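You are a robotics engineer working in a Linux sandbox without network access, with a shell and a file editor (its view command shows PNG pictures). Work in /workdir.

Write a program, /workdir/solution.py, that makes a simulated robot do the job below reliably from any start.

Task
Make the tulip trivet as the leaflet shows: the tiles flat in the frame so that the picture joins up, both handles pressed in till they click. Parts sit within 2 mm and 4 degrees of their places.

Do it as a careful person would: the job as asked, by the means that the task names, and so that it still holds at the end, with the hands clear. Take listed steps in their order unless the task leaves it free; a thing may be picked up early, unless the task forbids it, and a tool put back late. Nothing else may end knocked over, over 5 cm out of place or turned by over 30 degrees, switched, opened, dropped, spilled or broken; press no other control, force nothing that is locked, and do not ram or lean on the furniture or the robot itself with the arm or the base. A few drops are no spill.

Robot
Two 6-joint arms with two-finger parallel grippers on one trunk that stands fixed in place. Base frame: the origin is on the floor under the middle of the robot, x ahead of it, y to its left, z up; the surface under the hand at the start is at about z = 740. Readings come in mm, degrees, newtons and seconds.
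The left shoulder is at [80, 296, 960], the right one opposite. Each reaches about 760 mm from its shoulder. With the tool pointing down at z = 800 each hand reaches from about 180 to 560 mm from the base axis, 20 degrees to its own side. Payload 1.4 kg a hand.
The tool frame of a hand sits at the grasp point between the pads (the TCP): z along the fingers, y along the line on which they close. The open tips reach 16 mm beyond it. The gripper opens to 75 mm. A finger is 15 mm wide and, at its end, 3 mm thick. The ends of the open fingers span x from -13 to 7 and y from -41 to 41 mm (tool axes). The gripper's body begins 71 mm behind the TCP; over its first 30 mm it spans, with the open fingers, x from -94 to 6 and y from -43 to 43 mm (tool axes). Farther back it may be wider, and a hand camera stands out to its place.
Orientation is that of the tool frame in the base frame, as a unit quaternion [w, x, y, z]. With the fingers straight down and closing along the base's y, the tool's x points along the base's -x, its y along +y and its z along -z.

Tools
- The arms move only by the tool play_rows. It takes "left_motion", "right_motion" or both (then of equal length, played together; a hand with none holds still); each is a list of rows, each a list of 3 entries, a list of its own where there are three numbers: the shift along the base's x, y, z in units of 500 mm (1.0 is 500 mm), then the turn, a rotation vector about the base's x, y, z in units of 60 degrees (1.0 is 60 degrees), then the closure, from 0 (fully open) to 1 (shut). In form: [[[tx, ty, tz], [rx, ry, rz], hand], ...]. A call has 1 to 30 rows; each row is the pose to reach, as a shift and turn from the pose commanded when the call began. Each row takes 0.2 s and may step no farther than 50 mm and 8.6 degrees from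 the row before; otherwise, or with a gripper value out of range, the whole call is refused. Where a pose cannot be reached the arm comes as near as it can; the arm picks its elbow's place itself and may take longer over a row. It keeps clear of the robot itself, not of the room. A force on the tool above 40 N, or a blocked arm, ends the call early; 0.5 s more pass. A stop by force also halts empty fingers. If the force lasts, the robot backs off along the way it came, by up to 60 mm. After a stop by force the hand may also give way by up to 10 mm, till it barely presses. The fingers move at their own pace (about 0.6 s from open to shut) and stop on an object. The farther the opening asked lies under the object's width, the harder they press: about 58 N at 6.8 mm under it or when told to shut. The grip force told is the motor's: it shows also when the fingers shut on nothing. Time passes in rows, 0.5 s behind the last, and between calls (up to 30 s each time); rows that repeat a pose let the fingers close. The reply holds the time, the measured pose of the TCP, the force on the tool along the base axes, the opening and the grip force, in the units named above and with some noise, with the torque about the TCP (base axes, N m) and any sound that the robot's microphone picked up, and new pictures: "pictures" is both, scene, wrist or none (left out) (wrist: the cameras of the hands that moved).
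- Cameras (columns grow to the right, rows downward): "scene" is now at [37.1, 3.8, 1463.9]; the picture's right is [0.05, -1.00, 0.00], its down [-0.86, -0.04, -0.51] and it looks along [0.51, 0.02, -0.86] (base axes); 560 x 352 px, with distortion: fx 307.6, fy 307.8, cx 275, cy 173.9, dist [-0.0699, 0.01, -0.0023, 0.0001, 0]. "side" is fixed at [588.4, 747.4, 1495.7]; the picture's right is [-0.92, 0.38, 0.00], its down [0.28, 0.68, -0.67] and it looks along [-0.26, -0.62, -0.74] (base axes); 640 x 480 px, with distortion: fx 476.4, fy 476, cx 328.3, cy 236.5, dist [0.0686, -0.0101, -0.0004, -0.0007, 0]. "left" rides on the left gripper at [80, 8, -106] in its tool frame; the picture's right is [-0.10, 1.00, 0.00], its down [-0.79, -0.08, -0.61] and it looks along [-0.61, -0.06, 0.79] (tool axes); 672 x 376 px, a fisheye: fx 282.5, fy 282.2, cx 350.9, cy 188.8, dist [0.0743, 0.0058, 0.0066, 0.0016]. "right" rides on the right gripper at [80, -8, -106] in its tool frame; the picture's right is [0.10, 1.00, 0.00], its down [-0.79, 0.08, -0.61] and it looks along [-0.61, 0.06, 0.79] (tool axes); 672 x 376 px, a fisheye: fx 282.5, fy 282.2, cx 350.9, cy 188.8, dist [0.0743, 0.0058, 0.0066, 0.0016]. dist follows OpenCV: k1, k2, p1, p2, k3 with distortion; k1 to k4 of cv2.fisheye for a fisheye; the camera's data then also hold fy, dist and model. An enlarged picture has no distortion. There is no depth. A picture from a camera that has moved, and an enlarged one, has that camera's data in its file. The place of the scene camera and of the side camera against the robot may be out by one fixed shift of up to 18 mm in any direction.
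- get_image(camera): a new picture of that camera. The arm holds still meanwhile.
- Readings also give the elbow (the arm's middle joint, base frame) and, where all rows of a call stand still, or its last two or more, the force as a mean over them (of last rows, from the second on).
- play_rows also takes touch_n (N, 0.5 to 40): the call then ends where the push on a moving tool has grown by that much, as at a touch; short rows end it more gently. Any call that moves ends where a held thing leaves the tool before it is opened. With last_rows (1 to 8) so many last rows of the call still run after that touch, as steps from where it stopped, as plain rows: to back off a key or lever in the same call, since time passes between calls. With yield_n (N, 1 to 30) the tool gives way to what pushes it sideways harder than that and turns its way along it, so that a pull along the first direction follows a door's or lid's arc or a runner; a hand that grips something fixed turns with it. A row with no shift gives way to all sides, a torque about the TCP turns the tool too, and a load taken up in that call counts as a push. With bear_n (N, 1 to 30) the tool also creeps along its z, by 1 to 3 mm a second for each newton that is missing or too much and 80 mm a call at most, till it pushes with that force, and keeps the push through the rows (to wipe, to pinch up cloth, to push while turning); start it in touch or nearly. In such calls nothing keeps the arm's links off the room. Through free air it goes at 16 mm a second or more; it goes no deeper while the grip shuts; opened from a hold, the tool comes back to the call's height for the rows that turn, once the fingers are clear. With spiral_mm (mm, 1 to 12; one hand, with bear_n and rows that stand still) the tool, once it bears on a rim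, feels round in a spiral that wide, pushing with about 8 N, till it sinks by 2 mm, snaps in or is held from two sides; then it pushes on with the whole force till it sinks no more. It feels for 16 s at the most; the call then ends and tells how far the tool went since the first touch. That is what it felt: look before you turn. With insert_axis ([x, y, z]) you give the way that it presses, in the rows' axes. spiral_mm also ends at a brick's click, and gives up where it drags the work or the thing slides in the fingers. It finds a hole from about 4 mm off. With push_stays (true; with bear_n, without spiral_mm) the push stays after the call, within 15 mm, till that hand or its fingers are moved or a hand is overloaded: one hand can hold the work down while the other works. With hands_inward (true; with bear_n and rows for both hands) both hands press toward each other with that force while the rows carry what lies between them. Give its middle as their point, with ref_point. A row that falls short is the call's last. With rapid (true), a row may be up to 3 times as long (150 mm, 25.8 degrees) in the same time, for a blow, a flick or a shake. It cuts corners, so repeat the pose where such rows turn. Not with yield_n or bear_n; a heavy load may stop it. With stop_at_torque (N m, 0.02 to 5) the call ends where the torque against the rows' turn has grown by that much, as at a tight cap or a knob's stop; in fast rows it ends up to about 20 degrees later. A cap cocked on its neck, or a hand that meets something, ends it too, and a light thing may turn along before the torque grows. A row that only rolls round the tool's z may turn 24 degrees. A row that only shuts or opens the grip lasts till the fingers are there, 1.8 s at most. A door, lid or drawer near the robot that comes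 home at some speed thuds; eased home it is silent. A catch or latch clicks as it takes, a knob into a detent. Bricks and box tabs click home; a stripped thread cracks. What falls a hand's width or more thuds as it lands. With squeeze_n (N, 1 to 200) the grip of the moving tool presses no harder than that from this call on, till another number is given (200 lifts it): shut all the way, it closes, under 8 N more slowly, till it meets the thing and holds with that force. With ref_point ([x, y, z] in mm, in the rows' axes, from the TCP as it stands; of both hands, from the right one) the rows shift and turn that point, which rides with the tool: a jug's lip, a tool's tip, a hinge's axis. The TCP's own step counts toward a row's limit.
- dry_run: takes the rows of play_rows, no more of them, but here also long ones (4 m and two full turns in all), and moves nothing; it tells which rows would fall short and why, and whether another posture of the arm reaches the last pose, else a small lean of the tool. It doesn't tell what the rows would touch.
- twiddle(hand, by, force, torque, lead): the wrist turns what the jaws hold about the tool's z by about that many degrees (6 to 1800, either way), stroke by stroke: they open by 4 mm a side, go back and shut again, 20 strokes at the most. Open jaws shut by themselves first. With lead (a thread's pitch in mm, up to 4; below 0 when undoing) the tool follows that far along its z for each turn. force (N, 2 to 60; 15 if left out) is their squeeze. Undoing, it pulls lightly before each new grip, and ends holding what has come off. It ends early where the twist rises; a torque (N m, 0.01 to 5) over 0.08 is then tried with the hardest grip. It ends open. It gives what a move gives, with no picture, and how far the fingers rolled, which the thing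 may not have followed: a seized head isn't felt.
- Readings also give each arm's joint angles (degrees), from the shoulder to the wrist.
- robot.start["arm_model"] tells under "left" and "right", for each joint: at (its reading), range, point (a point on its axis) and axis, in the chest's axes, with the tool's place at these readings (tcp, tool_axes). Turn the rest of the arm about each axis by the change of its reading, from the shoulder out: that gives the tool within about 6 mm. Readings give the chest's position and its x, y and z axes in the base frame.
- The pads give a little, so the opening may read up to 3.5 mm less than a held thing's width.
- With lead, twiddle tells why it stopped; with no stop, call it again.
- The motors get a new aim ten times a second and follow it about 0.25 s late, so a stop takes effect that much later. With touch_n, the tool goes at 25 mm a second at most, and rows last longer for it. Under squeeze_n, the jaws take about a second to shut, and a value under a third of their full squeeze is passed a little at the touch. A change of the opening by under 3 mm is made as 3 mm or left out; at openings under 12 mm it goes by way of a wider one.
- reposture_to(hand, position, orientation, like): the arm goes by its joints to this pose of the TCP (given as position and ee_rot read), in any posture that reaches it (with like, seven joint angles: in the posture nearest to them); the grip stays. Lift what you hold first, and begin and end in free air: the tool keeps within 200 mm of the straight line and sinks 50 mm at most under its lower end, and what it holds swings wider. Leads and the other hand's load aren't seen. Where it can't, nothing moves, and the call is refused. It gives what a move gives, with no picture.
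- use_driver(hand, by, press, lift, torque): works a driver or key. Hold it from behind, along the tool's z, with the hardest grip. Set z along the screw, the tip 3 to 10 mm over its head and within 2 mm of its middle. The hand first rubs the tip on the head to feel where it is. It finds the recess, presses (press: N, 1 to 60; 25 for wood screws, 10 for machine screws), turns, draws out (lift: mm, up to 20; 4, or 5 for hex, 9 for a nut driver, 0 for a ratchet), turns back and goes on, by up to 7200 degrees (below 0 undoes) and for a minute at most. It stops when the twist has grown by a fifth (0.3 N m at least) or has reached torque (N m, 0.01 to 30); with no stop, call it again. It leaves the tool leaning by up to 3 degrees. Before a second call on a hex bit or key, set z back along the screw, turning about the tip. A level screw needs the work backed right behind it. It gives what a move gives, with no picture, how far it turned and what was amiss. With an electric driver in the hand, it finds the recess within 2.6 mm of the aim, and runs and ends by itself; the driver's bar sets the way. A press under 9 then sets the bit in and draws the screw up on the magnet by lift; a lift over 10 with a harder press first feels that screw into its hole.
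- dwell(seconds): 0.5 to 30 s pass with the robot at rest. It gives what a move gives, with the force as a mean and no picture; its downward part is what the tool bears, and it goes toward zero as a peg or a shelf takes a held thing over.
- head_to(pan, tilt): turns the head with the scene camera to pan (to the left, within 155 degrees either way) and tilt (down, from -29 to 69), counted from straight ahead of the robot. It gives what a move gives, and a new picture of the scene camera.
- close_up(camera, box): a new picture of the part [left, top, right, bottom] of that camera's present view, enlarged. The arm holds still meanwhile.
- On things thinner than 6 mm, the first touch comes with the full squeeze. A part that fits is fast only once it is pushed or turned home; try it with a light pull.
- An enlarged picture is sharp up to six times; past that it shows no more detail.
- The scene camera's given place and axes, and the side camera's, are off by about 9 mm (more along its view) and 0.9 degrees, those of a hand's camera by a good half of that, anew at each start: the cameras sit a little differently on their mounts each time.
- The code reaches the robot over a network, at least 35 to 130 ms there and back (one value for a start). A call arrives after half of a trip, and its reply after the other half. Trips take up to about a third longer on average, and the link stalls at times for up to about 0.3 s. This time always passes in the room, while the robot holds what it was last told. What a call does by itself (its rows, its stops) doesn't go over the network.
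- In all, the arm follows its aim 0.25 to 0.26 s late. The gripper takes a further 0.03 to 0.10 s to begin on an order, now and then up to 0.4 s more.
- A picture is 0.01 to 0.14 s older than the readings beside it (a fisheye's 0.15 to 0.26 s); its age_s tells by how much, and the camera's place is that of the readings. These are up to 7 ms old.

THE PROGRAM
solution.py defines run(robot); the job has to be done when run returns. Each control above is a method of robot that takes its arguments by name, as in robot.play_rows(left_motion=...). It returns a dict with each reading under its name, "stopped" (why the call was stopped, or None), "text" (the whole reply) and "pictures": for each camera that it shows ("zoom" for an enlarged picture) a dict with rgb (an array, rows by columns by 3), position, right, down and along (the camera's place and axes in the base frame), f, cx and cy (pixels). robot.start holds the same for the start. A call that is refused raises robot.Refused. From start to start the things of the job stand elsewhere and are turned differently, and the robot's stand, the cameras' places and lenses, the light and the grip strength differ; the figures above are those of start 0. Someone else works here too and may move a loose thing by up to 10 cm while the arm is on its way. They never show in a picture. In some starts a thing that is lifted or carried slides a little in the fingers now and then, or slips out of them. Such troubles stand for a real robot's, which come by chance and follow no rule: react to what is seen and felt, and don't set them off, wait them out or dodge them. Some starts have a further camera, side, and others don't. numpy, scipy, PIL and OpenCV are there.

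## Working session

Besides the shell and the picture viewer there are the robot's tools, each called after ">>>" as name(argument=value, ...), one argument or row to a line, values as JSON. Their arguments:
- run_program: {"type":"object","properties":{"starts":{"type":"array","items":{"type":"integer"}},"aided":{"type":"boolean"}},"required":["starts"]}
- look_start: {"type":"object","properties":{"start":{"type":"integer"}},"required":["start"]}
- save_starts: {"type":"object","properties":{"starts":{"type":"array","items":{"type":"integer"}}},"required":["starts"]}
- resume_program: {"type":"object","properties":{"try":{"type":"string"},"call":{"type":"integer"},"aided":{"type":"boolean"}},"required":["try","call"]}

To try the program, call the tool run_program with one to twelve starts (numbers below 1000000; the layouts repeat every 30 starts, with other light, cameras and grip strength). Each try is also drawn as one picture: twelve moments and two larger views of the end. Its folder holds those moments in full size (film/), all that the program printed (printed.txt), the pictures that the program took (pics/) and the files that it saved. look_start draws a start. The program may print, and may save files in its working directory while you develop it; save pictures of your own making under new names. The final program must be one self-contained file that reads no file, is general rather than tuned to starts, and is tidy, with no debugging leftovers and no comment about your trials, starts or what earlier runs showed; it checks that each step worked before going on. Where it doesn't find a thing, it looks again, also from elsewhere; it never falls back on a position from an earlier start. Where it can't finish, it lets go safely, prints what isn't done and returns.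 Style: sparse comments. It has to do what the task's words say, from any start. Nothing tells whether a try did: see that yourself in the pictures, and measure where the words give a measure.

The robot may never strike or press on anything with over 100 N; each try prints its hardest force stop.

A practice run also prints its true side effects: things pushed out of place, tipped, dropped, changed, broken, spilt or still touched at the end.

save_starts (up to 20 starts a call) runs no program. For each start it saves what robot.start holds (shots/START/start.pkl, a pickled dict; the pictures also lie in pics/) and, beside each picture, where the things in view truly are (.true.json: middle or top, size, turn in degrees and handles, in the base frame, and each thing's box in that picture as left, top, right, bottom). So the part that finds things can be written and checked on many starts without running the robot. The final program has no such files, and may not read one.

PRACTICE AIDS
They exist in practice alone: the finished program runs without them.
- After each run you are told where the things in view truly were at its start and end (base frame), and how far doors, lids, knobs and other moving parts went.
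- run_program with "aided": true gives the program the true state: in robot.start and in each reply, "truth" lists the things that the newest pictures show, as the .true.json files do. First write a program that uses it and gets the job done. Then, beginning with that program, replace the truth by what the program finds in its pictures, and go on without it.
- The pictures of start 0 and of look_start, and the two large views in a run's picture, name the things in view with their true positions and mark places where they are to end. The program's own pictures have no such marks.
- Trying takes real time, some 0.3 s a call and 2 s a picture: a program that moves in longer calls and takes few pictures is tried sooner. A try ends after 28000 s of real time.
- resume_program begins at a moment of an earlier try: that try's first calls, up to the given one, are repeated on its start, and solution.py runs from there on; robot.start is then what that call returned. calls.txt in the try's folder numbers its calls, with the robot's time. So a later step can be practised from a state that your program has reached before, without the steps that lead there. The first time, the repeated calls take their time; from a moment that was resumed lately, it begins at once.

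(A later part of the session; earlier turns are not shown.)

```bash
cd /workdir && cat src/site.py src/plan.py
```

```text
# ---------------------------------------------------------------- keeping clear

MAP_LOW, MAP_SIZE = np.array([-420, -780]), (840, 1560)


def box_skin(low, high, step):
    axes = [np.linspace(a, b, int((b - a) / step) + 2) for a, b in zip(low, high)]
    pts = np.stack(np.meshgrid(*axes), -1).reshape(-1, 3)
    return pts[((pts == low) | (pts == high)).any(1)]


def finger_section(z):
    """How far a finger reaches back, and how thick it is."""
    return (np.interp(z, [-60, -25.75, 1.35, 13.7, 15.2, 15.9], [-75, -40.1, -16.2, -5.5, -3.4, 0.0]),
            np.interp(z, [-60, -44.8, -11.4, 0.15, 15.9], [28, 22, 7.7, 5.6, 2.8]))


def finger_skin():
    levels = np.array([15.9, 15.2, 13.7, 11.5, 9, 6, 3, 0, -4, -9, -15, -22, -30, -40, -50, -60])
    return np.array([[x, y, z] for z, back, thick in zip(levels, *finger_section(levels))
                     for x in np.linspace(back, 6.85, 7) for y in (0, thick)])


FINGER_SKIN = finger_skin()
BODY_SKIN = np.concatenate([box_skin((-98, -50, -101), (10, 50, -66), 16), box_skin((-102, -58, -200), (14, 58, -101), 24),
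                            box_skin((52, -42, -142), (114, 42, -86), 16)])
TILE_SKIN = box_skin((-TILE_HALF, -TILE_HALF, -TILE_THICK), (TILE_HALF, TILE_HALF, 0), 1.4)
BALL = unit(box_skin((-1, -1, -1), (1, 1, 1), 0.9))
HANDLE_SKIN = np.concatenate([(SPINE[:, None] + SPINE_RADIUS[:, None, None] * BALL).reshape(-1, 3)] +
                             [(COLLARS[:, None] + r * ring(30) + z * UP).reshape(-1, 3) for r, z in ((7, 0), (5, 0), (5.5, 2.5))])
LEAFLET_SKIN = np.array([[x, y, np.clip(x * SHEET_UP[2] / SHEET_UP[0] + 10, 10, 270)] for x in range(-4, 200, 3) for y in range(-216, 217, 3)])


def skin_of(name):
    return HANDLE_SKIN if name in HANDLES else TILE_SKIN if name in TILES else LEAFLET_SKIN


def gripper_skin(opening):
    return np.concatenate([finger_points(FINGER_SKIN, opening, 1), finger_points(FINGER_SKIN, opening, -1), BODY_SKIN])


def fixed_heights():
    x, y = np.meshgrid(*(np.arange(n) + low for n, low in zip(MAP_SIZE, MAP_LOW)), indexing='ij')
    heights = np.full(MAP_SIZE, TABLE, np.float32)
    heights[(np.abs(x) <= BOARD[0]) & (np.abs(y) <= BOARD[1])] = 0.0
    heights[(np.abs(np.abs(x) - FRAME[0] + 4) <= 13) & (np.abs(np.abs(y) - FRAME[1] + 4) <= 13)] = 9.0
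    heights[(np.abs(x) <= FRAME[0]) & (np.abs(y) <= FRAME[1])] = FRAME_TOP
    for cx, cy in HOLDERS_AT:
        heights[(np.abs(x - cx) <= HOLDER[0]) & (np.abs(y - cy) <= HOLDER[1])] = HOLDER_TOP
    return heights


FIXED_HEIGHTS = fixed_heights()


def cells(pts):
    return tuple(np.clip(np.rint(pts[:, :2] - MAP_LOW).astype(int), 0, np.subtract(MAP_SIZE, 1)).T)


def relief(parts, without, *spreads):
    """Height maps of everything but one part, with each thing widened by so many mm."""
    heights = FIXED_HEIGHTS.copy()
    for name, T in parts.items():
        if name != without:
            pts = apply(T, skin_of(name))
            np.maximum.at(heights, cells(pts), pts[:, 2])
    return [cv2.dilate(heights, cv2.getStructuringElement(cv2.MORPH_ELLIPSE, (2 * s + 1,) * 2)) for s in spreads]


def clearance(heights, T, skin):
    pts = apply(T, skin)
    return float((pts[:, 2] - heights[cells(pts)]).min())


def resting(name, T, eye, heights):
    """The pose, slid along the line of sight till the part is no longer sunk into what is under it."""
    core = skin_of(name) * [0.7, 0.7, 1] if name in TILES else SPINE[SPINE[:, 2] > COLLAR_Z]
    least = -2.0 if name in TILES else TUBE - 2.0
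    step = unit(eye - T[:3, 3])
    return next(shifted(T, s * step) for s in range(61) if s == 60 or clearance(heights, shifted(T, s * step), core) > least)


def way_out(T):
    """The direction nearest to up in which open fingers leave what is between them."""
    return unit(UP - T[:3, 1] * T[2, 1])


def crowding(maps, T, opening):
    """Zero where the gripper has room at this pose and on its way in, infinite where it has none."""
    skin = gripper_skin(opening)
    for heights, cost in zip(maps, (0.0, 1.0, 3.0)):
        if all(clearance(heights, shifted(T, d * way_out(T)), skin) > 0.4 for d in (0, 7, 18)):
            return cost
    return np.inf


def apart(a, b):
    return cKDTree(a).query(b)[0].min()


def grippers_apart(A, B):
    """The least distance between two grippers, each given as (pose, opening)."""
    return apart(*(apply(T, gripper_skin(opening)) for T, opening in (A, B)))


# ---------------------------------------------------------------- choosing grips

Plan = namedtuple('Plan', 'cost arm grip opening rest')
SPREADS, STAND_OFF = (7, 4, 2), 42.0
BITE, HOVER, TILE_LET_GO, RUB_OPENING = 7.0, 9.3, 61.0, 22.0
PAD = np.array([0.5, 0.0, 13.5])
REST_X, REST_YS = -160.0, (0.0, 90.0, -90.0, 180.0, -180.0, 270.0, -270.0)


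def tile_grip(yaw, lean, slide, bite):
    """The tool in a tile's axes, with the fingertips so far below the painted face."""
    R = ry(-lean) @ DOWN
    return pose(rz(yaw)) @ pose(R, [slide - (R @ PAD)[0], 0, -bite - (FINGER @ R.T)[:, 2].min()])


TILE_GRIPS = [((abs(lean - 5) / 20) ** 3 + (slide / 9) ** 2, tile_grip(yaw, lean, slide, BITE), slide)
              for yaw in range(0, 360, 90) for lean in range(-30, 51, 10) for slide in (0, 8, -8, 16, -16)]
RUBS = [((lean / 25) ** 2 + abs(slide) / 8, tile_grip(yaw, lean, slide, 0.0))
        for yaw in range(0, 360, 20) for lean in (0, 14, 28, 42) for slide in (0, -14)]


def hover_of(name):
    return shifted(seat_of(name), HOVER * UP)


def reach_cost(arm, T):
    """The strain of a pose and of the way in to it; a hand that is over it already is favoured."""
    cost, above = arm.strain(T), shifted(T, STAND_OFF * way_out(T))
    return cost + arm.strain(above, 1.0) / 4 + min(rows_between(arm.pose, above) / 5, 1.0) if cost < np.inf else cost


def pick_cost(arm, T, opening, maps):
    cost = reach_cost(arm, T)
    return cost + crowding(maps, T, opening) if cost < np.inf else cost


def put_cost(arm, T, opening, maps):
    cost = arm.strain(T)
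    if cost == np.inf:
        return cost
    return cost + max(72 - arm.rough_aim(T)[2], 0) / 16 + crowding(maps[1:], T, opening)


def free_rests(arm, maps):
    """Level poses on the bare table, with room for the fingers all round."""
    spots = [(REST_X, arm.base[1, 3] + y) for y in REST_YS]
    area = box_skin((-48, -48, 1), (48, 48, 2), 5.0)
    spots = [p for p in spots if clearance(maps[0], pose(None, [*p, TABLE]), area) > 0]
    return [pose(rz(yaw), [*p, TABLE]) for p in spots[:3] for yaw in range(-180, 180, 20)]


def set_down(name, T, grip, tip):
    """A part's pose just over the table, tipped about the line on which the fingers close."""
    R = rot(tip * (T @ grip)[:3, 1]) @ T[:3, :3]
    lowest = min((skin_of(name) @ R[2]).min(), (apply(grip, FINGER_SKIN) @ R[2]).min())
    return pose(R, [T[0, 3], T[1, 3], TABLE + 1.5 - lowest])


def plan_rest(name, picks, rests, maps, opening):
    """The cheapest of the picks that can put a part down in one of the (cost, pose) rests."""
    best = Plan(np.inf, None, None, None, None)
    for tip in (0, 12, -12, 24, -24):
        for pick in picks:
            for later, T in rests:
                cost = pick.cost + later + 3.0 + abs(tip) / 6
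                if cost < best.cost:
                    rest = set_down(name, T, pick.grip, tip)
                    cost += put_cost(pick.arm, rest @ pick.grip, opening, maps)
                    if cost < best.cost:
                        best = pick._replace(cost=cost, rest=rest)
    return best


def tile_rests(name, arms, maps):
    """(cost, pose) of rests, by how easily the tile goes from there to its seat."""
    lasts = [(cost + put_cost(arm, hover_of(name) @ grip, TILE_LET_GO, maps), arm, grip)
             for arm in arms for cost, grip, slide in TILE_GRIPS if slide == 0 and shows_face(grip @ arm.mount, 0.39)]
    lasts = sorted((last for last in lasts if last[0] < np.inf), key=lambda last: last[0])[:14]
    rests = [shifted(T, TILE_THICK * UP) for T in free_rests(arms[0], maps)]
    return sorted(((min([cost + arm.strain(T @ grip) for cost, arm, grip in lasts] + [12.0]), T) for T in rests), key=lambda r: r[0])


def tile_picks(T, arms, maps):
    """Plans for taking a tile by two opposite faces, cheapest first; with less bite where there is no room for the full one."""
    for rise in (0.0, 2.0, 3.8):
        picks = [Plan(cost + extra + pick_cost(arm, T @ shifted(grip, rise * UP), opening, maps), arm, shifted(grip, rise * UP), opening, None)
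                 for arm in arms for cost, grip, _ in TILE_GRIPS for opening, extra in ((67.0, 0.0), (60.0, 1.2))]
        picks = sorted((p for p in picks if p.cost < np.inf), key=lambda p: p.cost)
        if picks:
            break
    return picks


def plan_tile(name, parts, arms, aside=False):
    """How to take a tile to its seat, or, where no one grip does both, to a rest on the table first."""
    maps = relief(parts, name, *SPREADS)
    picks = tile_picks(parts[name], arms, maps)
    plans = [p._replace(cost=p.cost + put_cost(p.arm, hover_of(name) @ p.grip, TILE_LET_GO, maps)) for p in picks
             if not aside and shows_face(p.grip @ p.arm.mount, 0.39)]
    if picks and min([p.cost for p in plans] + [np.inf]) > picks[0].cost + 3.0:
        plans.append(plan_rest(name, picks[:25], tile_rests(name, arms, maps), maps, TILE_LET_GO))
    return min((p for p in plans if p.cost < np.inf), key=lambda p: p.cost, default=None)


def plan_peek(point, arms, maps):
    """(arm, pose) for a close look at a point."""
    peeks = [(arm, pose(rz(yaw) @ ry(-lean) @ DOWN, point + rz(yaw) @ [-back, 0, 75]))
             for arm in arms for yaw in range(-90, 91, 30) for lean in (15, 35) for back in (0, 60, 120)]
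    costs = [arm.strain(T, 8.0) + np.linalg.norm(T[:3, 3] - point) / 50 for arm, T in peeks]
    return next((peeks[k] for k in np.argsort(costs) if costs[k] < np.inf and clearance(maps[0], peeks[k][1], gripper_skin(75)) > 20), None)


def plan_rub(T, end, arms, maps):
    """How to rest the fingertips on a tile's face and draw it to another pose."""
    best = Plan(np.inf, None, None, None, None)
    for arm, (cost, grip) in itertools.product(arms, RUBS):
        cost += reach_cost(arm, T @ grip) + arm.strain(end @ grip)
        if cost < best.cost:
            cost += max(crowding(maps, shifted(M, 2 * UP) @ grip, RUB_OPENING) for M in (T, end))
            best = min(best, Plan(cost, arm, grip, RUB_OPENING, end), key=lambda p: p.cost)
    return best if best.cost < np.inf else None


def plan_drag(name, parts, arms):
    """How to draw a tile that no grip reaches to where one does."""
    T, maps = parts[name], relief(parts, name, *SPREADS)
    bare, = relief(parts, name, 0)
    floor = min(clearance(bare, T, TILE_SKIN), 0) - 2.0
    plans = []
    for d in ring(12):
        free = next(s for s in range(8, 110, 4) if s > 100 or clearance(bare, shifted(T, s * d), TILE_SKIN) < floor) - 8
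        for length in {min(free, 35), free} if free > 10 else ():
            end = shifted(T, length * d)
            picks = tile_picks(end, arms, maps)
            rub = picks and plan_rub(T, end, arms, maps)
            if rub:
                plans.append(rub._replace(cost=rub.cost + picks[0].cost + length / 50))
    return min(plans, key=lambda p: p.cost, default=None)


# ---------------------------------------------------------------- choosing grips on handles
# A handle that lies is taken from above; the other hand then takes it over by its bar, in line with the pins.

TUBE_OPENING, TUBE_LET_GO, TUBE_BITE = 24.0, 15.0, 5.5
TUBE_PLACES = [(cost, np.array(point) * [s, 1, 1], np.array(along) * [s, 1, 1]) for s in (1, -1) for cost, point, along in (
    (0.0, (2, 0, 0), (1, 0, 0)), (0.3, (19, 0, 0), (1, 0, 0)), (0.9, (28.5, 0, -3.5), (0.7, 0, -0.7)), (1.3, (32, 0, -16), (0, 0, 1)))]
MEETINGS = [(x, y) for x in (300.0, 345.0) for y in (0.0, 70.0, -70.0)]


@functools.cache
def pinch(lean, bite):
    """The tool on a tube that runs along x, with the fingertips so far past the tube's middle."""
    R = ry(-lean) @ DOWN
    pad = FINGER_SKIN[FINGER_SKIN[:, 1] == 0] @ R.T
    z = -bite - pad[:, 2].min()
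    chord = pad[np.abs(pad[:, 2] + z) < 1.6, 0]
    return pose(R, [-(chord.min() + chord.max()) / 2, 0, z])


BAR_GRIPS = [((slide / 7) ** 2 + (lean / 30) ** 2, pose(None, [slide, 0, 0]) @ pinch(lean, 7.0))
             for slide in (0, 6, -6, 10, -10, 14, -14) for lean in (0, 15, 30)]


def handle_picks(name, T, arms, maps, own, places=TUBE_PLACES, leans=(0, 20, -20, 35, 45)):
    """Plans for taking a handle by its tube from above, cheapest first."""
    picks = []
    for extra, point, along in places:
        p, d = apply(T, point), T[:3, :3] @ along
        raised = shifted(T, np.clip(FIXED_HEIGHTS[cells(p[None])][0] + TUBE - p[2], 0, 3.0) * UP)
        for flip, lean in itertools.product((0, 180), leans) if abs(d[2]) < 0.7 else ():
            tool = pose(rz(np.degrees(np.arctan2(d[1], d[0])) + flip), apply(raised, point)) @ pinch(lean, TUBE_BITE)
            costs = [(reach_cost(arm, tool), arm) for arm in arms]
            if min(cost for cost, _ in costs) == np.inf or clearance(maps[0], tool, BODY_SKIN) < 3.0:
                continue
            for tight, heights, opening in ((0.0, maps[0], TUBE_OPENING), (0.8, maps[1], TUBE_OPENING), (1.6, maps[1], 18.0), (3.5, maps[2], 16.0)):
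                lack = max(-clearance(m, shifted(tool, k * way_out(tool)), gripper_skin(opening)) for m in (heights, own) for k in (0, 8))
                if lack < TUBE_BITE - 2.4:
                    grip = inv(raised) @ shifted(tool, max(lack - 1.6, 0) * UP)
                    picks += [Plan(cost + extra + tight + (abs(lean - 5) / 25) ** 3 + abs(d[2]), arm, grip, opening, None)
                              for cost, arm in costs if cost < np.inf]
                    break
    return sorted(picks, key=lambda p: p.cost)


def best_seat(arm, grip, seats, maps):
    """(cost, seat) for pressing a handle in with this grip."""
    if grip[2, 2] > -0.72 or abs(grip[2, 1]) > 0.45 or abs((grip @ [*PAD, 1])[0]) > 19:
        return np.inf, None
    return min(((put_cost(arm, seat @ turn @ grip, TUBE_OPENING, maps) + 4 * abs(grip[2, 1]), seat @ turn)
                for seat in seats for turn in (np.eye(4), FLIP)), key=lambda s: s[0])


def plan_meeting(giver, grip, taker, takes, maps, room=7.0):
    """(cost, the handle's pose, the taker's grip) for a hand-over low above the table."""
    best = (np.inf, None, None)
    for turn in (np.eye(4), FLIP):
        for cost, take in takes:
            take = turn @ take
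            if cost > best[0] or grip[:3, 2] @ take[:3, 2] > 0.45 or grippers_apart((grip, TUBE_LET_GO), (take, TUBE_OPENING)) < room:
                continue
            across = unit(grip[:3, 2] - take[:3, 2]) * (1 if giver.hand == 'right' else -1)
            up = -unit(grip[:3, 2] + take[:3, 2])
            for place, yaw, lean in itertools.product(MEETINGS, range(-40, 41, 20), (0, 20)):
                R = rz(yaw) @ ry(-lean) @ [np.cross(across, up), across, up]
                lowest = min((apply(T, BODY_SKIN) @ R[2]).min() for T in (grip, take))
                H = pose(R, [*apply(giver.base, [*place, 0])[:2], TABLE + max(58, 22 - lowest)])
                total = cost + (abs(yaw) + lean + abs(place[1]) / 3 + 3 * (H[2, 3] - TABLE - 58)) / 100 + giver.strain(H @ grip, 8.0)
                total += taker.strain(H @ take, 8.0) + taker.strain(backed(H @ take, 70)) / 4 if total < best[0] else 0
                if total < best[0] and min(clearance(maps[0], H @ T, gripper_skin(TUBE_OPENING)) for T in (grip, take)) > 15:
                    best = (total, H, take) if clearance(maps[0], H, HANDLE_SKIN) > 8 else best
            break
    return best


def bar_takes(arm, seats, maps):
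    takes = [(cost + best_seat(arm, grip, seats, maps)[0], grip) for cost, grip in BAR_GRIPS]
    return sorted((take for take in takes if take[0] < np.inf), key=lambda take: take[0])


def lying(T):
    """How a handle lies once it is let go on the table."""
    pins = -T[:3, 2] + 0.01 * T[:3, 1]
    R = rz(np.degrees(np.arctan2(pins[1], pins[0])) - 90) @ rx(97)
    middle = apply(T, HANDLE_MIDDLE) - R @ HANDLE_MIDDLE
    return pose(R, [middle[0], middle[1], TABLE + TUBE])


def plan_handle(name, parts, arms, seats, aside=False):
    """How to take a handle to one of the seats, or to a rest on the table first."""
    T, maps = parts[name], relief(parts, name, *SPREADS)
    takes, known = {arm: bar_takes(arm, seats, maps) for arm in arms}, {}

    def onward(pick):
        key = (pick.arm, *np.round(pick.grip[:3] / [0.3, 0.3, 0.3, 6]).ravel())
        if key not in known:
            taker = arms[1 - arms.index(pick.arm)]
            known[key] = min(best_seat(pick.arm, pick.grip, seats, maps)[0] + abs(apply(pick.grip, PAD)[0]) / 8,
                             2.0 + plan_meeting(pick.arm, pick.grip, taker, takes[taker], maps)[0])
        return pick.cost + known[key]

    picks = handle_picks(name, T, arms, maps, relief({name: T}, None, 2)[0])
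    best = Plan(np.inf, None, None, None, None)
    for pick in picks:
        if pick.cost < best.cost and not aside:
            best = min(best, pick._replace(cost=onward(pick)), key=lambda p: p.cost)
    if picks and best.cost > picks[0].cost + 6.0:
        rests = [R @ pose(T[:3, :3], -T[:3, :3] @ HANDLE_MIDDLE) for R in free_rests(arms[0], maps)]
        rests = [(min([12.0] + [onward(p) for p in handle_picks(name, lying(R), arms, maps, maps[2], TUBE_PLACES[2::4], (0,))]), R) for R in rests]
        best = min(best, plan_rest(name, picks[:15], rests, maps, TUBE_OPENING), key=lambda p: p.cost)
    return best if best.cost < np.inf else None


def plan_watch(arm, seat, other, maps):
    """A pose from which a hand's camera sees a seat's handle from the side, clear of the other arm."""
    best = (np.inf, None)
    for side, turn, lean, distance in itertools.product((1, -1), (0, 15, 30, 45), (20, 35), (110, 150, 190, 240)):
        R = rz(side * (90 - turn))
        T = pose(R @ ry(-lean) @ DOWN, [*(seat[:3, 3] - distance * R[:, 0])[:2], 68.0])
        cost = arm.strain(T, 8.0) + (turn / 35) ** 2 + distance / 90
        if cost < best[0] and clearance(maps[0], T, gripper_skin(75)) > 15:
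            if other.parked or grippers_apart((T, 75), (other.pose, 25)) > 40 and apart(arm.links(T), other.links(other.pose)) > 150:
                best = (cost, T)
    return best[1]
```

```bash
cd /workdir && cat src/handle.py src/gripper.py src/edges.py src/dbg.py src/e12.py ed.py dev.py lg.sh sk.py t_ph.py
```

```text
# ---------------------------------------------------------------- seeing handles
# Handle axes: origin in the middle of the bar, x along it, z away from the pins.

HANDLES = ('first handle', 'second handle')
TUBE, BEND, COLLAR, COLLAR_Z, PIN, PIN_Z = 3.55, 12.0, 7.0, -28.0, 2.3, -37.5
HANDLE_MIDDLE = np.array([0.0, 0.0, -17.0])
COLLARS = np.array([[HOLE_X, 0, COLLAR_Z], [-HOLE_X, 0, COLLAR_Z]])
PIN_TIPS = np.array([[HOLE_X, 0, PIN_Z], [-HOLE_X, 0, PIN_Z]])
HANDLE_SEATS = [pose(None, [0, y, FRAME_TOP - COLLAR_Z]) for y in (HOLE_Y, -HOLE_Y)]
FLIP = pose(rz(180))


def ring(count):
    a = np.arange(count) * 2 * np.pi / count
    return np.stack([np.cos(a), np.sin(a), 0 * a], 1)


def handle_spine():
    """Points along the middle of the tube and the pins, their tangents and radii."""
    a = np.radians(np.arange(5, 90, 10))
    half = [([x, 0, 0], [1, 0, 0], TUBE) for x in np.arange(1.0, HOLE_X - BEND, 2.0)]
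    half += [([HOLE_X - BEND + BEND * s, 0, BEND * (c - 1)], [c, 0, -s], TUBE) for s, c in zip(np.sin(a), np.cos(a))]
    half += [([HOLE_X, 0, z], [0, 0, -1], TUBE) for z in np.arange(-BEND - 1, COLLAR_Z + 3.5, -2.0)]
    half += [([HOLE_X, 0, z], [0, 0, -1], PIN) for z in np.linspace(COLLAR_Z - 1, PIN_Z + PIN, 5)]
    c, t, r = (np.array(v, float) for v in zip(*half))
    return np.concatenate([c, c * [-1, 1, 1]]), np.concatenate([t, t * [-1, 1, 1]]), np.tile(r, 2)


SPINE, SPINE_DIR, SPINE_RADIUS = handle_spine()
RIMS, RIM_DIR = (COLLARS[:, None] + COLLAR * ring(20)).reshape(-1, 3), np.tile(np.cross(UP, ring(20)), (2, 1))


def handle_outline(eye):
    """Points, tangents and outward directions of the handle's silhouette."""
    across, off_rim = unit(np.cross(SPINE_DIR, SPINE - eye)), unit(np.cross(RIM_DIR, RIMS - eye))
    pts = [SPINE + across * SPINE_RADIUS[:, None], SPINE - across * SPINE_RADIUS[:, None], RIMS, RIMS]
    outs = [across, -across, off_rim, -off_rim]
    for ball in PIN_TIPS + PIN * UP:
        side = unit(np.cross(UP, ball - eye))
        outs.append(unit(unit(np.cross(side, ball - eye)) + np.outer([-0.8, -0.25, 0.25, 0.8], side)))
        pts.append(ball + PIN * outs[-1])
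    pts, outs = np.concatenate(pts), np.concatenate(outs)
    rays = unit(pts + 0.3 * outs - eye)
    spine = SPINE - eye
    clear = ((spine ** 2).sum(1) - (rays @ spine.T) ** 2 > SPINE_RADIUS ** 2).all(1)
    for c in COLLARS:
        for rise in (0.0, 1.0, 2.0, 3.0):
            hit = eye + rays * (c[2] + rise - eye[2]) / (rays[:, 2:] + 1e-9)
            clear &= np.linalg.norm((hit - c)[:, :2], axis=1) > COLLAR - 0.65 * rise
        x, y, z = (eye + rays * (rays @ (c - eye))[:, None] - c).T
        clear &= (np.abs(z - 1.5) > 1.5) | (np.hypot(x, y) > COLLAR - 0.65 * z)
    return pts[clear], unit(np.cross(outs, rays))[clear], outs[clear]


def brassiness(rgb):
    r, g, b = np.moveaxis(np.log(rgb + 6.0), -1, 0)
    return 0.3 * r + 0.7 * g - b - 1.5 * np.maximum(g - r + 0.1, 0)


def off_brass(rgb):
    tint = -np.diff(cv2.GaussianBlur(brassiness(rgb), (7, 1), 1.0), axis=1)
    return tint if rgb.shape[1] > 22 else np.sqrt(np.maximum(tint, 0) * changing(rgb))


def edge_on(view, T):
    return abs(unit(view.T[:3, 3] - T[:3, 3]) @ T[:3, 1]) < 0.3


def fit_handle(views, T, reaches=(4.0, 2.5, 1.5, 1.0, 0.7), sure=(10.0, 20.0)):
    """Refines a handle's pose on its outlines (reaches in mm); gives the pose, the share and the length found.

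    Seen only edge-on, its height and the slope of its bar hardly show; they stay as they are.
    """
    frozen = all(edge_on(view, T) for view in views)
    prior = (T, stiffness_of(*sure) + frozen * stiffness_of((99, 99, 0.03), (99, 0.03, 99), T[:3, :3]))
    for reach in reaches:
        terms, close = [], []
        for view in views:
            eye = apply(inv(T), view.T[:3, 3])
            pts, dirs, outs = handle_outline(eye)
            at = apply(T, pts)
            sunk = (pts[:, 2] < COLLAR_Z - 0.5) & (at[:, 2] < FIXED_HEIGHTS[cells(at)] + 0.5) & (T[2, 2] > 0.9)
            seen = view.sees(view.project(at)) & ~sunk
            if seen.sum() >= 20:
                scale = view.f[0] / np.linalg.norm(eye - HANDLE_MIDDLE)
                uv, nor, strength = find_edges(view, T, pts[seen], dirs[seen], outs[seen], max(1.5, reach * scale), off_brass, 0.5 * scale)
                terms.append((view, pts[seen], uv, nor / scale, np.clip(strength / 0.04 - 0.3, 0, 1)))
                close.append(np.full(seen.sum(), max(0.55, 0.7 / scale)))
        if not terms:
            return prior[0], 0.0, 0.0
        T, misfit, _ = settle(T, terms, max(0.3, reach / 3), prior, HANDLE_MIDDLE, 3)
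    found = np.concatenate([term[4] for term in terms]) * (np.abs(misfit) < np.concatenate(close))
    return T, float(found.mean()), float(2 * found.sum())


def brass_map(rgb, seen, step):
    """How likely each cell of a top view is to be thin and brass, from -1 to 1."""
    brass = brassiness(cv2.GaussianBlur(rgb, (0, 0), 0.7))
    brass = np.where(seen, brass, np.median(brass[seen])).astype(np.float32)
    brass = cv2.morphologyEx(brass, cv2.MORPH_TOPHAT, np.ones((int(10 / step) * 2 + 1,) * 2, np.uint8))
    return (np.clip(brass / 0.2 - 1.2, -1, 1) * seen).astype(np.float32)


def handle_pattern(R, sight, step, half):
    spine = (SPINE - HANDLE_MIDDLE) @ R.T
    at = (spine[:, :2] - spine[:, 2:] * sight[:2] / sight[2]) / step + half
    pattern = np.zeros((2 * half + 1,) * 2, np.float32)
    for (i, j), r in zip(at, SPINE_RADIUS):
        cv2.circle(pattern, (int(j * 4), int(i * 4)), int(r / step * 4), 1.0, -1, cv2.LINE_8, 2)
    return pattern - 0.2 * (cv2.dilate(pattern, np.ones((5, 5), np.uint8)) - pattern)


LIES = [rx(97), rx(70), rx(125), ry(20) @ rx(95), ry(-20) @ rx(95), np.eye(3)]


def best_handle(view, starts):
    return max((fit_handle([view], T, sure=((15.0, 15.0, 4.0), 20.0)) for T in starts), key=lambda f: f[1] * f[2])


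def look_alikes(view, T):
    """Poses with nearly the same outline: tipped a little, or mirrored in depth."""
    middle = apply(T, HANDLE_MIDDLE)
    sight = unit(middle - view.T[:3, 3])
    turns = [T[:3, :3] @ rot(w) for w in ((0, 0, 0), (18, 0, 0), (-18, 0, 0), (0, 0, 12), (0, 0, -12))]
    turns.append((np.eye(3) - 2 * np.outer(sight, sight)) @ T[:3, :3] @ np.diag([1, -1, 1]))
    return [pose(R, middle - R @ HANDLE_MIDDLE) for R in turns]


def identify_handle(view, point, radius, count=7):
    """(share of the outline found, pose) of the handle near a point, whichever way it lies."""
    step, half = 1.5, 34
    xs = np.arange(-half - int(radius / step), half + int(radius / step) + 1) * step
    rgb, seen = top_view(view, pose(None, point), xs, xs)
    if seen.mean() < 0.2:
        return 0.0, None
    brass, rough = brass_map(rgb, seen, step), []
    for lie in LIES:
        tries = []
        for yaw in range(0, 360, 10):
            R = rz(yaw) @ lie
            match = cv2.matchTemplate(brass, handle_pattern(R, point - view.T[:3, 3], step, half), cv2.TM_CCORR)
            _, score, _, (j, i) = cv2.minMaxLoc(match)
            rise = 24.0 - point[2] if lie is LIES[-1] else 0.0
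            sight = point - view.T[:3, 3]
            tries.append((score, pose(R, point + [xs[i + half], xs[j + half], 0] + sight * rise / sight[2] - R @ HANDLE_MIDDLE)))
        rough += sorted(tries, key=lambda t: -t[0])[:2]
    rough.sort(key=lambda t: -t[0])
    if rough[0][0] < 40:
        return 0.0, None
    best = best_handle(view, [T for _, T in rough[:count]])
    for _ in range(2):
        T, before = best[0], best[1] * best[2]
        best = max(best, best_handle(view, look_alikes(view, T)), key=lambda f: f[1] * f[2])
        if best[1] * best[2] < 1.1 * before:
            break
    return best[1], best[0]


def middle_of(name, T):
    return apply(T, HANDLE_MIDDLE if name in HANDLES else [0, 0, -TILE_THICK / 2])


def sight_gap(view, a, b):
    """How far apart two points are across the line of sight."""
    return np.linalg.norm(np.cross(unit(a - view.T[:3, 3]), b - a))


def find_handles(views, known, count):
    """Poses of up to so many handles that the views show, other than those among the known parts."""
    z, step, half = 5.0, 2.5, 19
    image, have, xs, ys = table_map(views, z, step)
    brass = brass_map(image, have, step)
    x, y = np.meshgrid(xs, ys, indexing='ij')
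    for name, T in known.items():
        if name in TILES and (name == TILES[0] or T[2, 3] < FRAME_TOP):
            brass[np.hypot(x - T[0, 3], y - T[1, 3]) < 26] = -0.5
    brass = np.pad(brass, half)
    score = np.max([cv2.matchTemplate(brass, handle_pattern(rz(yaw) @ lie, np.array([1, 0, -1.6]), step, half), cv2.TM_CCORR)
                    for yaw in range(0, 360, 15) for lie in (LIES[0], LIES[-1])], 0)
    taken, found = [T for name, T in known.items() if name in HANDLES], []
    for i, j in peaks(score + 20, 7, 21):
        point = np.array([xs[i], ys[j], z])
        share, T = identify_handle(best_view(views, point), point, 18)
        if share > 0.45 and all(sight_gap(views[0], apply(T, HANDLE_MIDDLE), apply(M, HANDLE_MIDDLE)) > 22 for M in taken):
            found.append((share, T))
            taken.append(T)
        if sum(share > 0.7 for share, _ in found) >= count:
            break
    return sorted((T for _, T in sorted(found, key=lambda f: -f[0])[:count]), key=lambda T: abs(abs(T[1, 3]) - HOLE_Y) + abs(T[0, 3]))


# ---------------------------------------------------------------- the gripper in its own camera
# One finger's outline in tool axes, y counted from its pad: up the outer edge, over the tip, down the back.

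FINGER = np.array([[6.5, 21.95, -44.8], [6.7, 15.05, -29.0], [6.7, 7.7, -11.4], [6.75, 5.6, 0.15], [6.85, 2.85, 14.85],
                   [6.8, 1.95, 15.85], [5.9, 0.27, 15.95], [-3.4, 0.08, 15.3], [-5.5, 0.08, 13.7], [-16.2, 0.04, 1.35],
                   [-25.6, 0.6, -9.2], [-40.1, 1.6, -25.75]])
FINGER_ROOT = np.array([[7.0, 30.0, -60.0], [7.0, 0.0, -60.0], [-75.0, 0.0, -60.0], [-75.0, 30.0, -60.0]])


def finger_points(points, opening, side):
    return (points + [0, opening / 2, 0]) * [1, side, 1]


def finger_outline(opening):
    pts, dirs, outs = [], [], []
    for k, (a, b) in enumerate(zip(FINGER, FINGER[1:])):
        n = int(np.clip(np.linalg.norm(b - a) / 0.8, 3, 12))
        out = [0, 1, 0] if k < 4 else [0.5, 0.3, 1] if k < 6 else [0, -1, 0]
        for side in (1, -1):
            pts.append(finger_points(a + (np.arange(n)[:, None] + 0.5) / n * (b - a), opening, side))
            dirs.append(np.tile(unit(b - a) * [1, side, 1], (n, 1)))
            outs.append(np.tile(np.multiply(out, [1, side, 1]), (n, 1)))
    return np.concatenate(pts), np.concatenate(dirs), np.concatenate(outs)


def fit_fingers(shots, nominal):
    """The camera's true mount from (view, opening) pairs, and the share of the outline found."""
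    for view, _ in shots:
        view.T = nominal
    scale = shots[0][0].f[0] / 282
    best = (nominal, 0.0)
    for start in ((0, 0, 0), (0, 6, 0), (0, -6, 0), (6, 0, 5), (-6, 0, -5)):
        T = pose(None, start)
        for reach in (12, 8, 5, 3, 2, 1.5):
            terms = []
            for view, opening in shots:
                pts, dirs, outs = finger_outline(opening)
                uv, nor, strength = find_edges(view, T, pts, dirs, outs, reach * scale, rising, 1.0)
                terms.append((view, pts, uv, nor, np.clip(strength * scale / 0.1 - 0.3, 0, 1)))
            T, misfit, _ = settle(T, terms, max(0.4, reach * scale / 4), (np.eye(4), stiffness_of(4.5, 0.4)))
        share = np.mean(np.concatenate([t[4] for t in terms]) * (np.abs(misfit) < 0.5 * scale))
        if share > best[1]:
            best = (inv(T) @ nominal, share)
        if share > 0.7:
            break
    return best


def hide(view, corners, margin=3):
    """Masks out the convex body with these corners."""
    a, b = np.triu_indices(len(corners), 1)
    s = np.linspace(0, 1, 5)[:, None, None]
    P = apply(inv(view.T), (corners[a] * s + corners[b] * (1 - s)).reshape(-1, 3))
    P = P[P[:, 2] > 0.15 * np.linalg.norm(P, axis=1)]
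    if len(P) > 2:
        mask = np.ones((view.h, view.w), np.uint8) if view.mask is None else view.mask.astype(np.uint8)
        hull = cv2.convexHull(np.round(view.pixels(P)).astype(np.int32))
        cv2.fillConvexPoly(mask, hull, 0)
        cv2.polylines(mask, [hull], True, 0, 2 * margin + 1)
        view.mask = mask > 0


def box_corners(low, high):
    return np.array(np.meshgrid(*zip(low, high))).reshape(3, -1).T.astype(float)


def hide_gripper(view, tool, opening):
    for side in (1, -1):
        for part in (FINGER[2:11], np.concatenate([FINGER[:3], FINGER[10:], FINGER_ROOT])):
            hide(view, apply(tool, finger_points(part, opening, side)))
    hide(view, apply(tool, box_corners((-40, -60, -85), (8, 60, -58))))


def hide_own_gripper(view, tool, opening):
    v, u = np.mgrid[:view.h, :view.w]
    view.mask = np.hypot(u - view.c[0], v - view.c[1]) < (1.2 if view.fisheye else 9.0) * view.f[0]
    hide_gripper(view, tool, opening)


# ---------------------------------------------------------------- fitting models to edges

def brightness(rgb):
    return rgb @ np.array([0.3, 0.55, 0.15], np.float32) + 8.0


def paleness(rgb):
    """High on the board's yellow wood and low on the frame's red wood, in light and in shade."""
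    return np.log(rgb + 8.0) @ np.array([-1.0, 2.0, -1.0], np.float32)


def find_edges(view, T, pts, dirs, outs, reach, slope, spread=2.0):
    """Looks across each model edge for the picture's edge.

    slope maps colour profiles (inside to outside) to an edge strength between their samples.
    Gives the pixels found, the normals and the strengths.
    """
    uv = view.project(pts, T)
    tan = view.project(pts + 0.3 * dirs, T) - uv
    tan /= np.linalg.norm(tan, axis=1, keepdims=True) + 1e-9
    nor = np.stack([-tan[:, 1], tan[:, 0]], 1)
    nor *= np.where(((view.project(pts + 0.3 * outs, T) - uv) * nor).sum(1) < 0, -1, 1)[:, None]
    step = 0.5 if reach < 8 else 1.0
    s = np.arange(-reach - 2 * step, reach + 2.1 * step, step)
    grid = uv[:, None] + s[None, :, None] * nor[:, None]
    rgb = sum(view.sample(grid + t * spread * tan[:, None], 0.7 * step / 0.5) for t in (-1, -0.5, 0, 0.5, 1)) / 5
    g = slope(rgb) / step
    mid = (s[1:] + s[:-1]) / 2
    peak = (g[:, 1:-1] >= g[:, :-2]) & (g[:, 1:-1] >= g[:, 2:]) & view.sees(grid[:, 1:-2])
    k = np.argmax(np.where(peak, g[:, 1:-1], 0) * (1 - 0.5 * (mid[1:-1] / (reach + step)) ** 2), 1) + 1
    i = np.arange(len(pts))
    a, b, c = g[i, k - 1], g[i, k], g[i, k + 1]
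    at = mid[k] + step * np.clip(0.5 * (a - c) / np.minimum(a - 2 * b + c, -1e-9), -0.5, 0.5)
    return uv + at[:, None] * nor, nor, np.where(peak[i, k - 1], np.maximum(b, 0), 0) * view.sees(uv)


def rising(rgb):
    light = brightness(rgb)
    if rgb.shape[1] > 22:
        return np.diff(np.log(light), axis=1)
    return np.diff(light, axis=1) / light.mean(1, keepdims=True)


def falling(rgb):
    return -rising(rgb)


def changing(rgb):
    return np.linalg.norm(np.diff(rgb, axis=1), axis=2) / (1.7 * brightness(rgb).mean(1, keepdims=True))


def onto_board(rgb):
    tint = 3.0 * np.diff(cv2.GaussianBlur(paleness(rgb), (7, 1), 1.0), axis=1)
    return tint if rgb.shape[1] > 22 else np.sqrt(np.maximum(tint, 0) * changing(rgb))


def off_board(rgb):
    return np.sqrt(np.maximum(onto_board(rgb[:, ::-1])[:, ::-1] + 0.01, 0) * np.maximum(falling(rgb), 0))


def dark_line(rgb):
    light = np.log(brightness(rgb))
    light = (light[:, 1:] + light[:, :-1]) / 2
    hollow = cv2.morphologyEx(light, cv2.MORPH_BLACKHAT, np.ones((1, 11), np.uint8), borderType=cv2.BORDER_REPLICATE)
    return 0.4 * cv2.GaussianBlur(hollow, (7, 1), 1.2)


def stiffness_of(mm, degrees, axes=np.eye(3)):
    """The weight of a belief that holds within so many mm and degrees along these axes."""
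    A = np.kron(np.eye(2), axes)
    return A @ np.diag(1 / np.concatenate([np.broadcast_to(mm, 3), np.broadcast_to(degrees, 3)]) ** 2) @ A.T


def settle(T, terms, sigma, prior=None, pivot=(0, 0, 0), rounds=4):
    """Robust pose that puts model points on the edges found.

    terms: (view, points, pixels, normals, weights); prior: (pose, stiffness).
    """
    P = pose(None, pivot)
    steps = np.diag([0.1] * 3 + [0.05] * 3)

    def misfit(M):
        return np.concatenate([((v.project(p, M) - uv) * n).sum(1) for v, p, uv, n, _ in terms])

    def moved(x):
        return nudged(T @ P, x) @ inv(P)

    weight = np.concatenate([t[4] for t in terms])
    for k in range(rounds):
        r = misfit(T)
        J = np.stack([(misfit(moved(d)) - r) / d.sum() for d in steps], 1)
        s = sigma * (2.0 if k == 0 else 1.0)
        w = weight / (1 + (r / s) ** 2) ** 2 / s ** 2
        H, g = J.T @ (J * w[:, None]) + 1e-3 * np.eye(6), J.T @ (w * r)
        if prior is not None:
            H, g = H + prior[1], g + prior[1] @ np.concatenate(gap(prior[0] @ P, T @ P))
        T = moved(-np.linalg.solve(H, g))
    return T, misfit(T), H


import pickle, time as _time, traceback
_LOG, _KEPT, _T0 = open('log.txt', 'w'), [], _time.time()
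def _fmt(x):
    if isinstance(x, (tuple, list)): return ' '.join(map(_fmt, x))
    if isinstance(x, np.ndarray): return '[' + ' '.join('%.1f' % v if abs(v) >= 3 else '%.2f' % v for v in x.ravel()) + ']'
    if isinstance(x, (float, np.floating)): return '%.2f' % x
    return str(x)
def log(*a):
    t = _fmt(a); _LOG.write('%3d %3d %s\n' % (_CALLS[0], len(_KEPT), t)); _LOG.flush()
    if t[:1].isupper(): print(t)
def keep(tag, view, arm=None, **k):
    if not hasattr(view, 'png'): view.png = cv2.imencode('.png', view.rgb.astype(np.uint8))[1]
    _KEPT.append(dict(tag=tag, png=view.png, f=view.f, c=view.c, dist=view.dist, fisheye=view.fisheye, cam=view.T.copy(), mask=None if view.mask is None else np.packbits(view.mask),
        arm=arm and dict(hand=arm.hand, q=arm.q, pose=arm.pose, mount=arm.mount, opening=arm.opening, load=arm.load, base=arm.base, errors=arm.errors), **{n: dict(v) if isinstance(v, dict) else v for n, v in k.items()}))
def dump(job): pickle.dump(dict(arms=[vars(a) for a in job.arms], parts=job.parts, done=job.done), open('state%d.pkl' % _CALLS[0], 'wb'))
_CALLS = [0]
class _Spy:
    def __init__(s, r): s._r = r
    def __getattr__(s, n):
        f = getattr(s._r, n)
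        if n in ('start', 'Refused'): return f
        def g(**k):
            _CALLS[0] += 1; r = f(**k)
            if r.get('stopped') or r.get('heard') or 'short' in r.get('text', ''): log('  reply', n, [l[:200] for l in r['text'].split('\n') if not l.startswith(('left_', 'right_', 'chest', 'head ', 'truth', 'clock', 'left joints', 'right joints', 'stops so'))])
            if r.get('stopped') or 'thud' in str(r.get('heard')): print(' ', _CALLS[0], str(r.get('stopped'))[:90], r.get('heard'))
            return r
        return g
_run = run
def run(robot):
    try: _run(_Spy(robot))
    except Exception: log('Crash', traceback.format_exc()[-700:])
    finally:
        log('End: calls', _CALLS[0], 'real', round(_time.time() - _T0), 'cpu', round(_time.process_time())); pickle.dump(_KEPT, open('kept.pkl', 'wb'))

_hover_of, _rng, _OFF = hover_of, None, {}
_seat_tile = Job.seat_tile
def _seat(self, arm):
    global hover_of, _rng
    _rng = _rng or np.random.default_rng(int(abs(self.robot.start['left_position'][1]) * 10))
    name = arm.load
    if name not in _OFF:
        a, r = _rng.uniform(0, 6.28), _rng.choice([1.5, 2.5, 3.5, 5.0])
        _OFF[name] = x = np.array([r * np.cos(a), r * np.sin(a), 1.5, 0, 0, _rng.choice([0, 0, 3, -3, 6])])
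        log('Offset', name, x)
        hover_of = lambda n: nudged(_hover_of(n), x)
    try: _seat_tile(self, arm)
    finally: hover_of = _hover_of
Job.seat_tile = _seat
def sub(f,a,b):
    f='/workdir/src/'+f+'.py'; s=open(f).read(); assert a in s,(f,a); open(f,'w').write(s.replace(a,b,1))
def between(f,a,b,new):
    f='/workdir/src/'+f+'.py'; s=open(f).read(); i=s.index(a); j=s.index(b,i) if b else len(s); open(f,'w').write(s[:i]+new+s[j:])
import pickle, json, glob, sys, time

for _f in ('base','picture','view','edges','kit','tile','gripper','handle','motion','site','plan'): exec(open(f'/workdir/src/{_f}.py').read())
np.set_printoptions(precision=2,suppress=True,linewidth=170)
from mont import mont
def load(path):
    d=json.load(open(path+'.json')); d={k:(np.array(v) if isinstance(v,list) else v) for k,v in d.items()}
    d['rgb']=cv2.imread(path+'.png')[:,:,::-1].copy(); return d
def bgr(rgb,gain=1.0): return np.clip(np.asarray(rgb,np.float32)[:,:,::-1]*gain,0,255).astype(np.uint8).copy()
def draw(v,polys,T=None,s=2,gain=1.3,col=(0,255,0),img=None):
    im=cv2.resize(bgr(v.rgb,gain),None,fx=s,fy=s,interpolation=cv2.INTER_CUBIC) if img is None else img
    for p in polys:
        p=np.asarray(p,float); q=np.concatenate([np.linspace(a,b,12) for a,b in zip(p[:-1],p[1:])])
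        uv=(v.project(q,T)+0.5)*s-0.5
        if np.abs(uv).max()<1e5: cv2.polylines(im,[np.round(uv*16).astype(np.int32)],False,col,1,cv2.LINE_AA,4)
    return im
def dots(im,uv,s=2,col=(0,255,0),r=1):
    for u in np.asarray(uv).reshape(-1,2):
        if np.abs(u).max()<1e4: cv2.circle(im,tuple(np.round(((u+0.5)*s-0.5)*16).astype(int)),int(r*16),col,-1,cv2.LINE_AA,4)
    return im
def rect(x0,x1,y0,y1,z): return [[x0,y0,z],[x1,y0,z],[x1,y1,z],[x0,y1,z],[x0,y0,z]]
def circle(c,r,n=16):
    a=np.linspace(0,2*np.pi,n+1); return np.stack([c[0]+r*np.cos(a),c[1]+r*np.sin(a),c[2]+0*a],1)
def things(l):
    t=l['truth']; return t['things'] if isinstance(t,dict) else t
def true_kit(s):
    for k in (s,s%30,s%30+30):
        for f in glob.glob(f'/workdir/shots/{k}/pics/*.true.json'):
            for t in json.load(open(f))['things']:
                if t['name']=='kit board': return pose(None,t['centre'][:2]+[753])
def survey(s,run='008'):
    L=pickle.load(open(f'/workdir/runs/{run}_start{s}/log.pkl','rb'))
    V=[View(l['pic']) for l in L]
    K=search_kit(V[0]); K,q,_=fit_kit(V[:1],K,(8,4,2)); 
    for v in V: v.T=V[0].T
    K,q,_=fit_kit(V[:3],K,(4,2,2))
    return L,V,K,q
def world(s,run='008'):
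    L,V,K,q=survey(s,run); Kt=true_kit(s)
    if Kt is None: Kt=pose(None,{6:[478,-120,753],12:[478,-20,753],15:[528,80,753]}[s%30])
    for v in V: v.T=inv(K)@v.T
    return L,V,Kt
for _f in ('rig','job'): exec(open(f'/workdir/src/{_f}.py').read())
def log(*a): pass
def keep(*a,**k): pass
def kept(run):
    K=pickle.load(open(glob.glob(f'/workdir/runs/{run:03d}_*/kept.pkl' if isinstance(run,int) else f'/workdir/runs/{run}/kept.pkl')[0],'rb')); return K
def kview(k):
    rgb=cv2.imdecode(k['png'],1); p=dict(rgb=rgb,f=k['f'][0],fy=k['f'][1],cx=k['c'][0],cy=k['c'][1],dist=k['dist'],model='fisheye' if k['fisheye'] else None,right=[1,0,0],down=[0,1,0],along=[0,0,1],position=[0,0,0])
    v=View(p,k['cam'])
    if k['mask'] is not None: v.mask=np.unpackbits(k['mask'])[:v.h*v.w].reshape(v.h,v.w)>0
    return v
def kdraw(k,s=1.5,gain=1.3):
    v=kview(k); t=k['tag']
    if t=='kit': im=draw(v,[rect(-69,69,-127,127,14),rect(-100,100,-370,370,0)]+[rect(x-27.6,x+27.6,y-27.6,y+27.6,14) for x in (-29,29) for y in (-58,0,58)],k['K'],s,gain)
    elif t=='tile':
        im=draw(v,[rect(-27,27,-27,27,0)],k['T'],s,gain,col=(255,0,0))
        if k['M'] is not None: im=draw(v,[rect(-27,27,-27,27,0)],k['M'],s,gain,img=im)
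    elif t=='handle':
        im=draw(v,[SPINE[:len(SPINE)//2],SPINE[len(SPINE)//2:]],k['T'],s,gain,col=(255,0,0))
        if k['M'] is not None: dots(im,v.project(handle_outline(apply(inv(k['M']),v.T[:3,3]))[0],k['M']),s,r=0.8)
    else: im=draw(v,[],None,s,gain)
    if v.mask is not None:
        cs,_=cv2.findContours(cv2.resize(v.mask.astype(np.uint8),im.shape[1::-1],interpolation=cv2.INTER_NEAREST),cv2.RETR_LIST,cv2.CHAIN_APPROX_SIMPLE); cv2.drawContours(im,cs,-1,(0,0,255),1)
    cv2.putText(im,'%s %.2f'%(t,k.get('share',0)),(5,20),0,0.6,(0,255,255),2); return im
def terms_img(v,K,reach=1.5,s=1.6):
    im=cv2.resize(bgr(v.rgb,1.5),None,fx=s,fy=s,interpolation=cv2.INTER_CUBIC)
    for (_,p,uv,n,w) in kit_terms(v,K,reach)[0]:
        r=((v.project(p,K)-uv)*n).sum(1)
        for a,b,c in zip(uv,r,w):
            if c>0.1: dots(im,a,s,(0,255,0) if abs(b)<1 else (0,0,255),1.2)
    return im
def arms_at(K,i):
    out=[]
    for hand in HANDS:
        k=next(k for k in K[i::-1] if k.get('arm') and k['arm']['hand']==hand and k['tag']=='kit')['arm']
        a=Arm.__new__(Arm); a.hand=hand; a.base=k['base']; a.errors=k['errors']; a.q=k['q']; a.seen_at=k['q']; a.mount=k['mount']; a.opening=k['opening']; a.load=None; a.hold=None; a.mishaps=[]; a.parked=False; a.closure=0.0; a.bias=np.zeros(6)
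        out.append(a)
    return out
def parked(a):
    side=1 if a.hand=='left' else -1
    a.q=arm_joints(a.hand, pose(rz(40 * side) @ DOWN, [215, 490 * side, 1000])); a.parked=True
def parts_at(K,i): return dict(next(k for k in K[i::-1] if k['tag']=='kit')['parts'])
def state(path):
    d=pickle.load(open('/workdir/runs/'+path+'.pkl','rb')); j=Job.__new__(Job); j.parts,j.done,j.arms=d['parts'],d['done'],[]
    for v in d['arms']: a=Arm.__new__(Arm); vars(a).update(v); j.arms.append(a)
    return j
#!/bin/bash
# lg.sh RUN PATTERN [before] [after] [max]
grep -v '  go \|  kit ' runs/$1/log.txt | grep -m ${5:-99} -B${3:-6} -A${4:-0} "$2" | cut -c1-${W:-190}
exec(open('dev.py').read())
K=kept(sys.argv[1] if '_' in sys.argv[1] else int(sys.argv[1])); idx=list(map(int,sys.argv[2:])); ims=[]
for i in idx:
    k=K[i]
    if k['tag']=='handle':
        v=kview(k); s=2.6*282/v.f[0]; im=kdraw(k,s); c=(v.project(apply(k['T'],HANDLE_MIDDLE))*s).astype(int); im=cv2.copyMakeBorder(im,300,300,300,300,0)[c[1]+300-210:c[1]+300+210,c[0]+300-220:c[0]+300+220].copy()
        cv2.putText(im,'%d %.2f'%(i,k['share']),(5,20),0,0.6,(0,255,255),2); ims.append(im)
    else: ims.append(kdraw(k,1.0 if len(idx)>1 else 2))
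mont(ims,'v/a.png',(3 if K[idx[0]]['tag']=='handle' else 2) if len(idx)>1 else 1)
exec(open('t_pl.py').read().split("if __name__")[0])
for s,(P,Kt) in out.items():
    arms=mkarms(Kt); P=dict(P); t0=time.time(); txt=[]
    P.update({n:seat_of(n) for n in TILES}); seats=list(HANDLE_SEATS)
    for n in HANDLES:
        t='%s t%d:'%(P[n][:2,3].round(),tilt_of(P[n]))
        for _ in range(3):
            p=plan_handle(n,P,arms,seats)
            if p is None: t+=' NONE'; break
            t+=' %s%.1f o%d at%s'%(p.arm.hand[0],p.cost,p.opening,apply(p.grip,PAD).round()[[0,2]])
            if p.rest is None: break
            t+=' rest'; P[n]=lying(p.rest)
        if p is not None and p.rest is None:
            maps=relief(P,n,*SPREADS); c,seat=best_seat(p.arm,p.grip,seats,maps); o=arms[1-arms.index(p.arm)]
            if seat is None or c==np.inf:
                c,H,take=plan_meeting(p.arm,p.grip,o,bar_takes(o,seats,maps),maps); seat=best_seat(o,take,seats,maps)[1]
                t+=' take %.1f x%.0f'%(c,apply(take,[0,0,9])[0])
            P[n]=seat; seats=[S for S in seats if abs(S[1,3]-seat[1,3])>1]
        txt.append(t)
    print(s,'%.0fs'%(time.time()-t0),' | '.join(txt))
```

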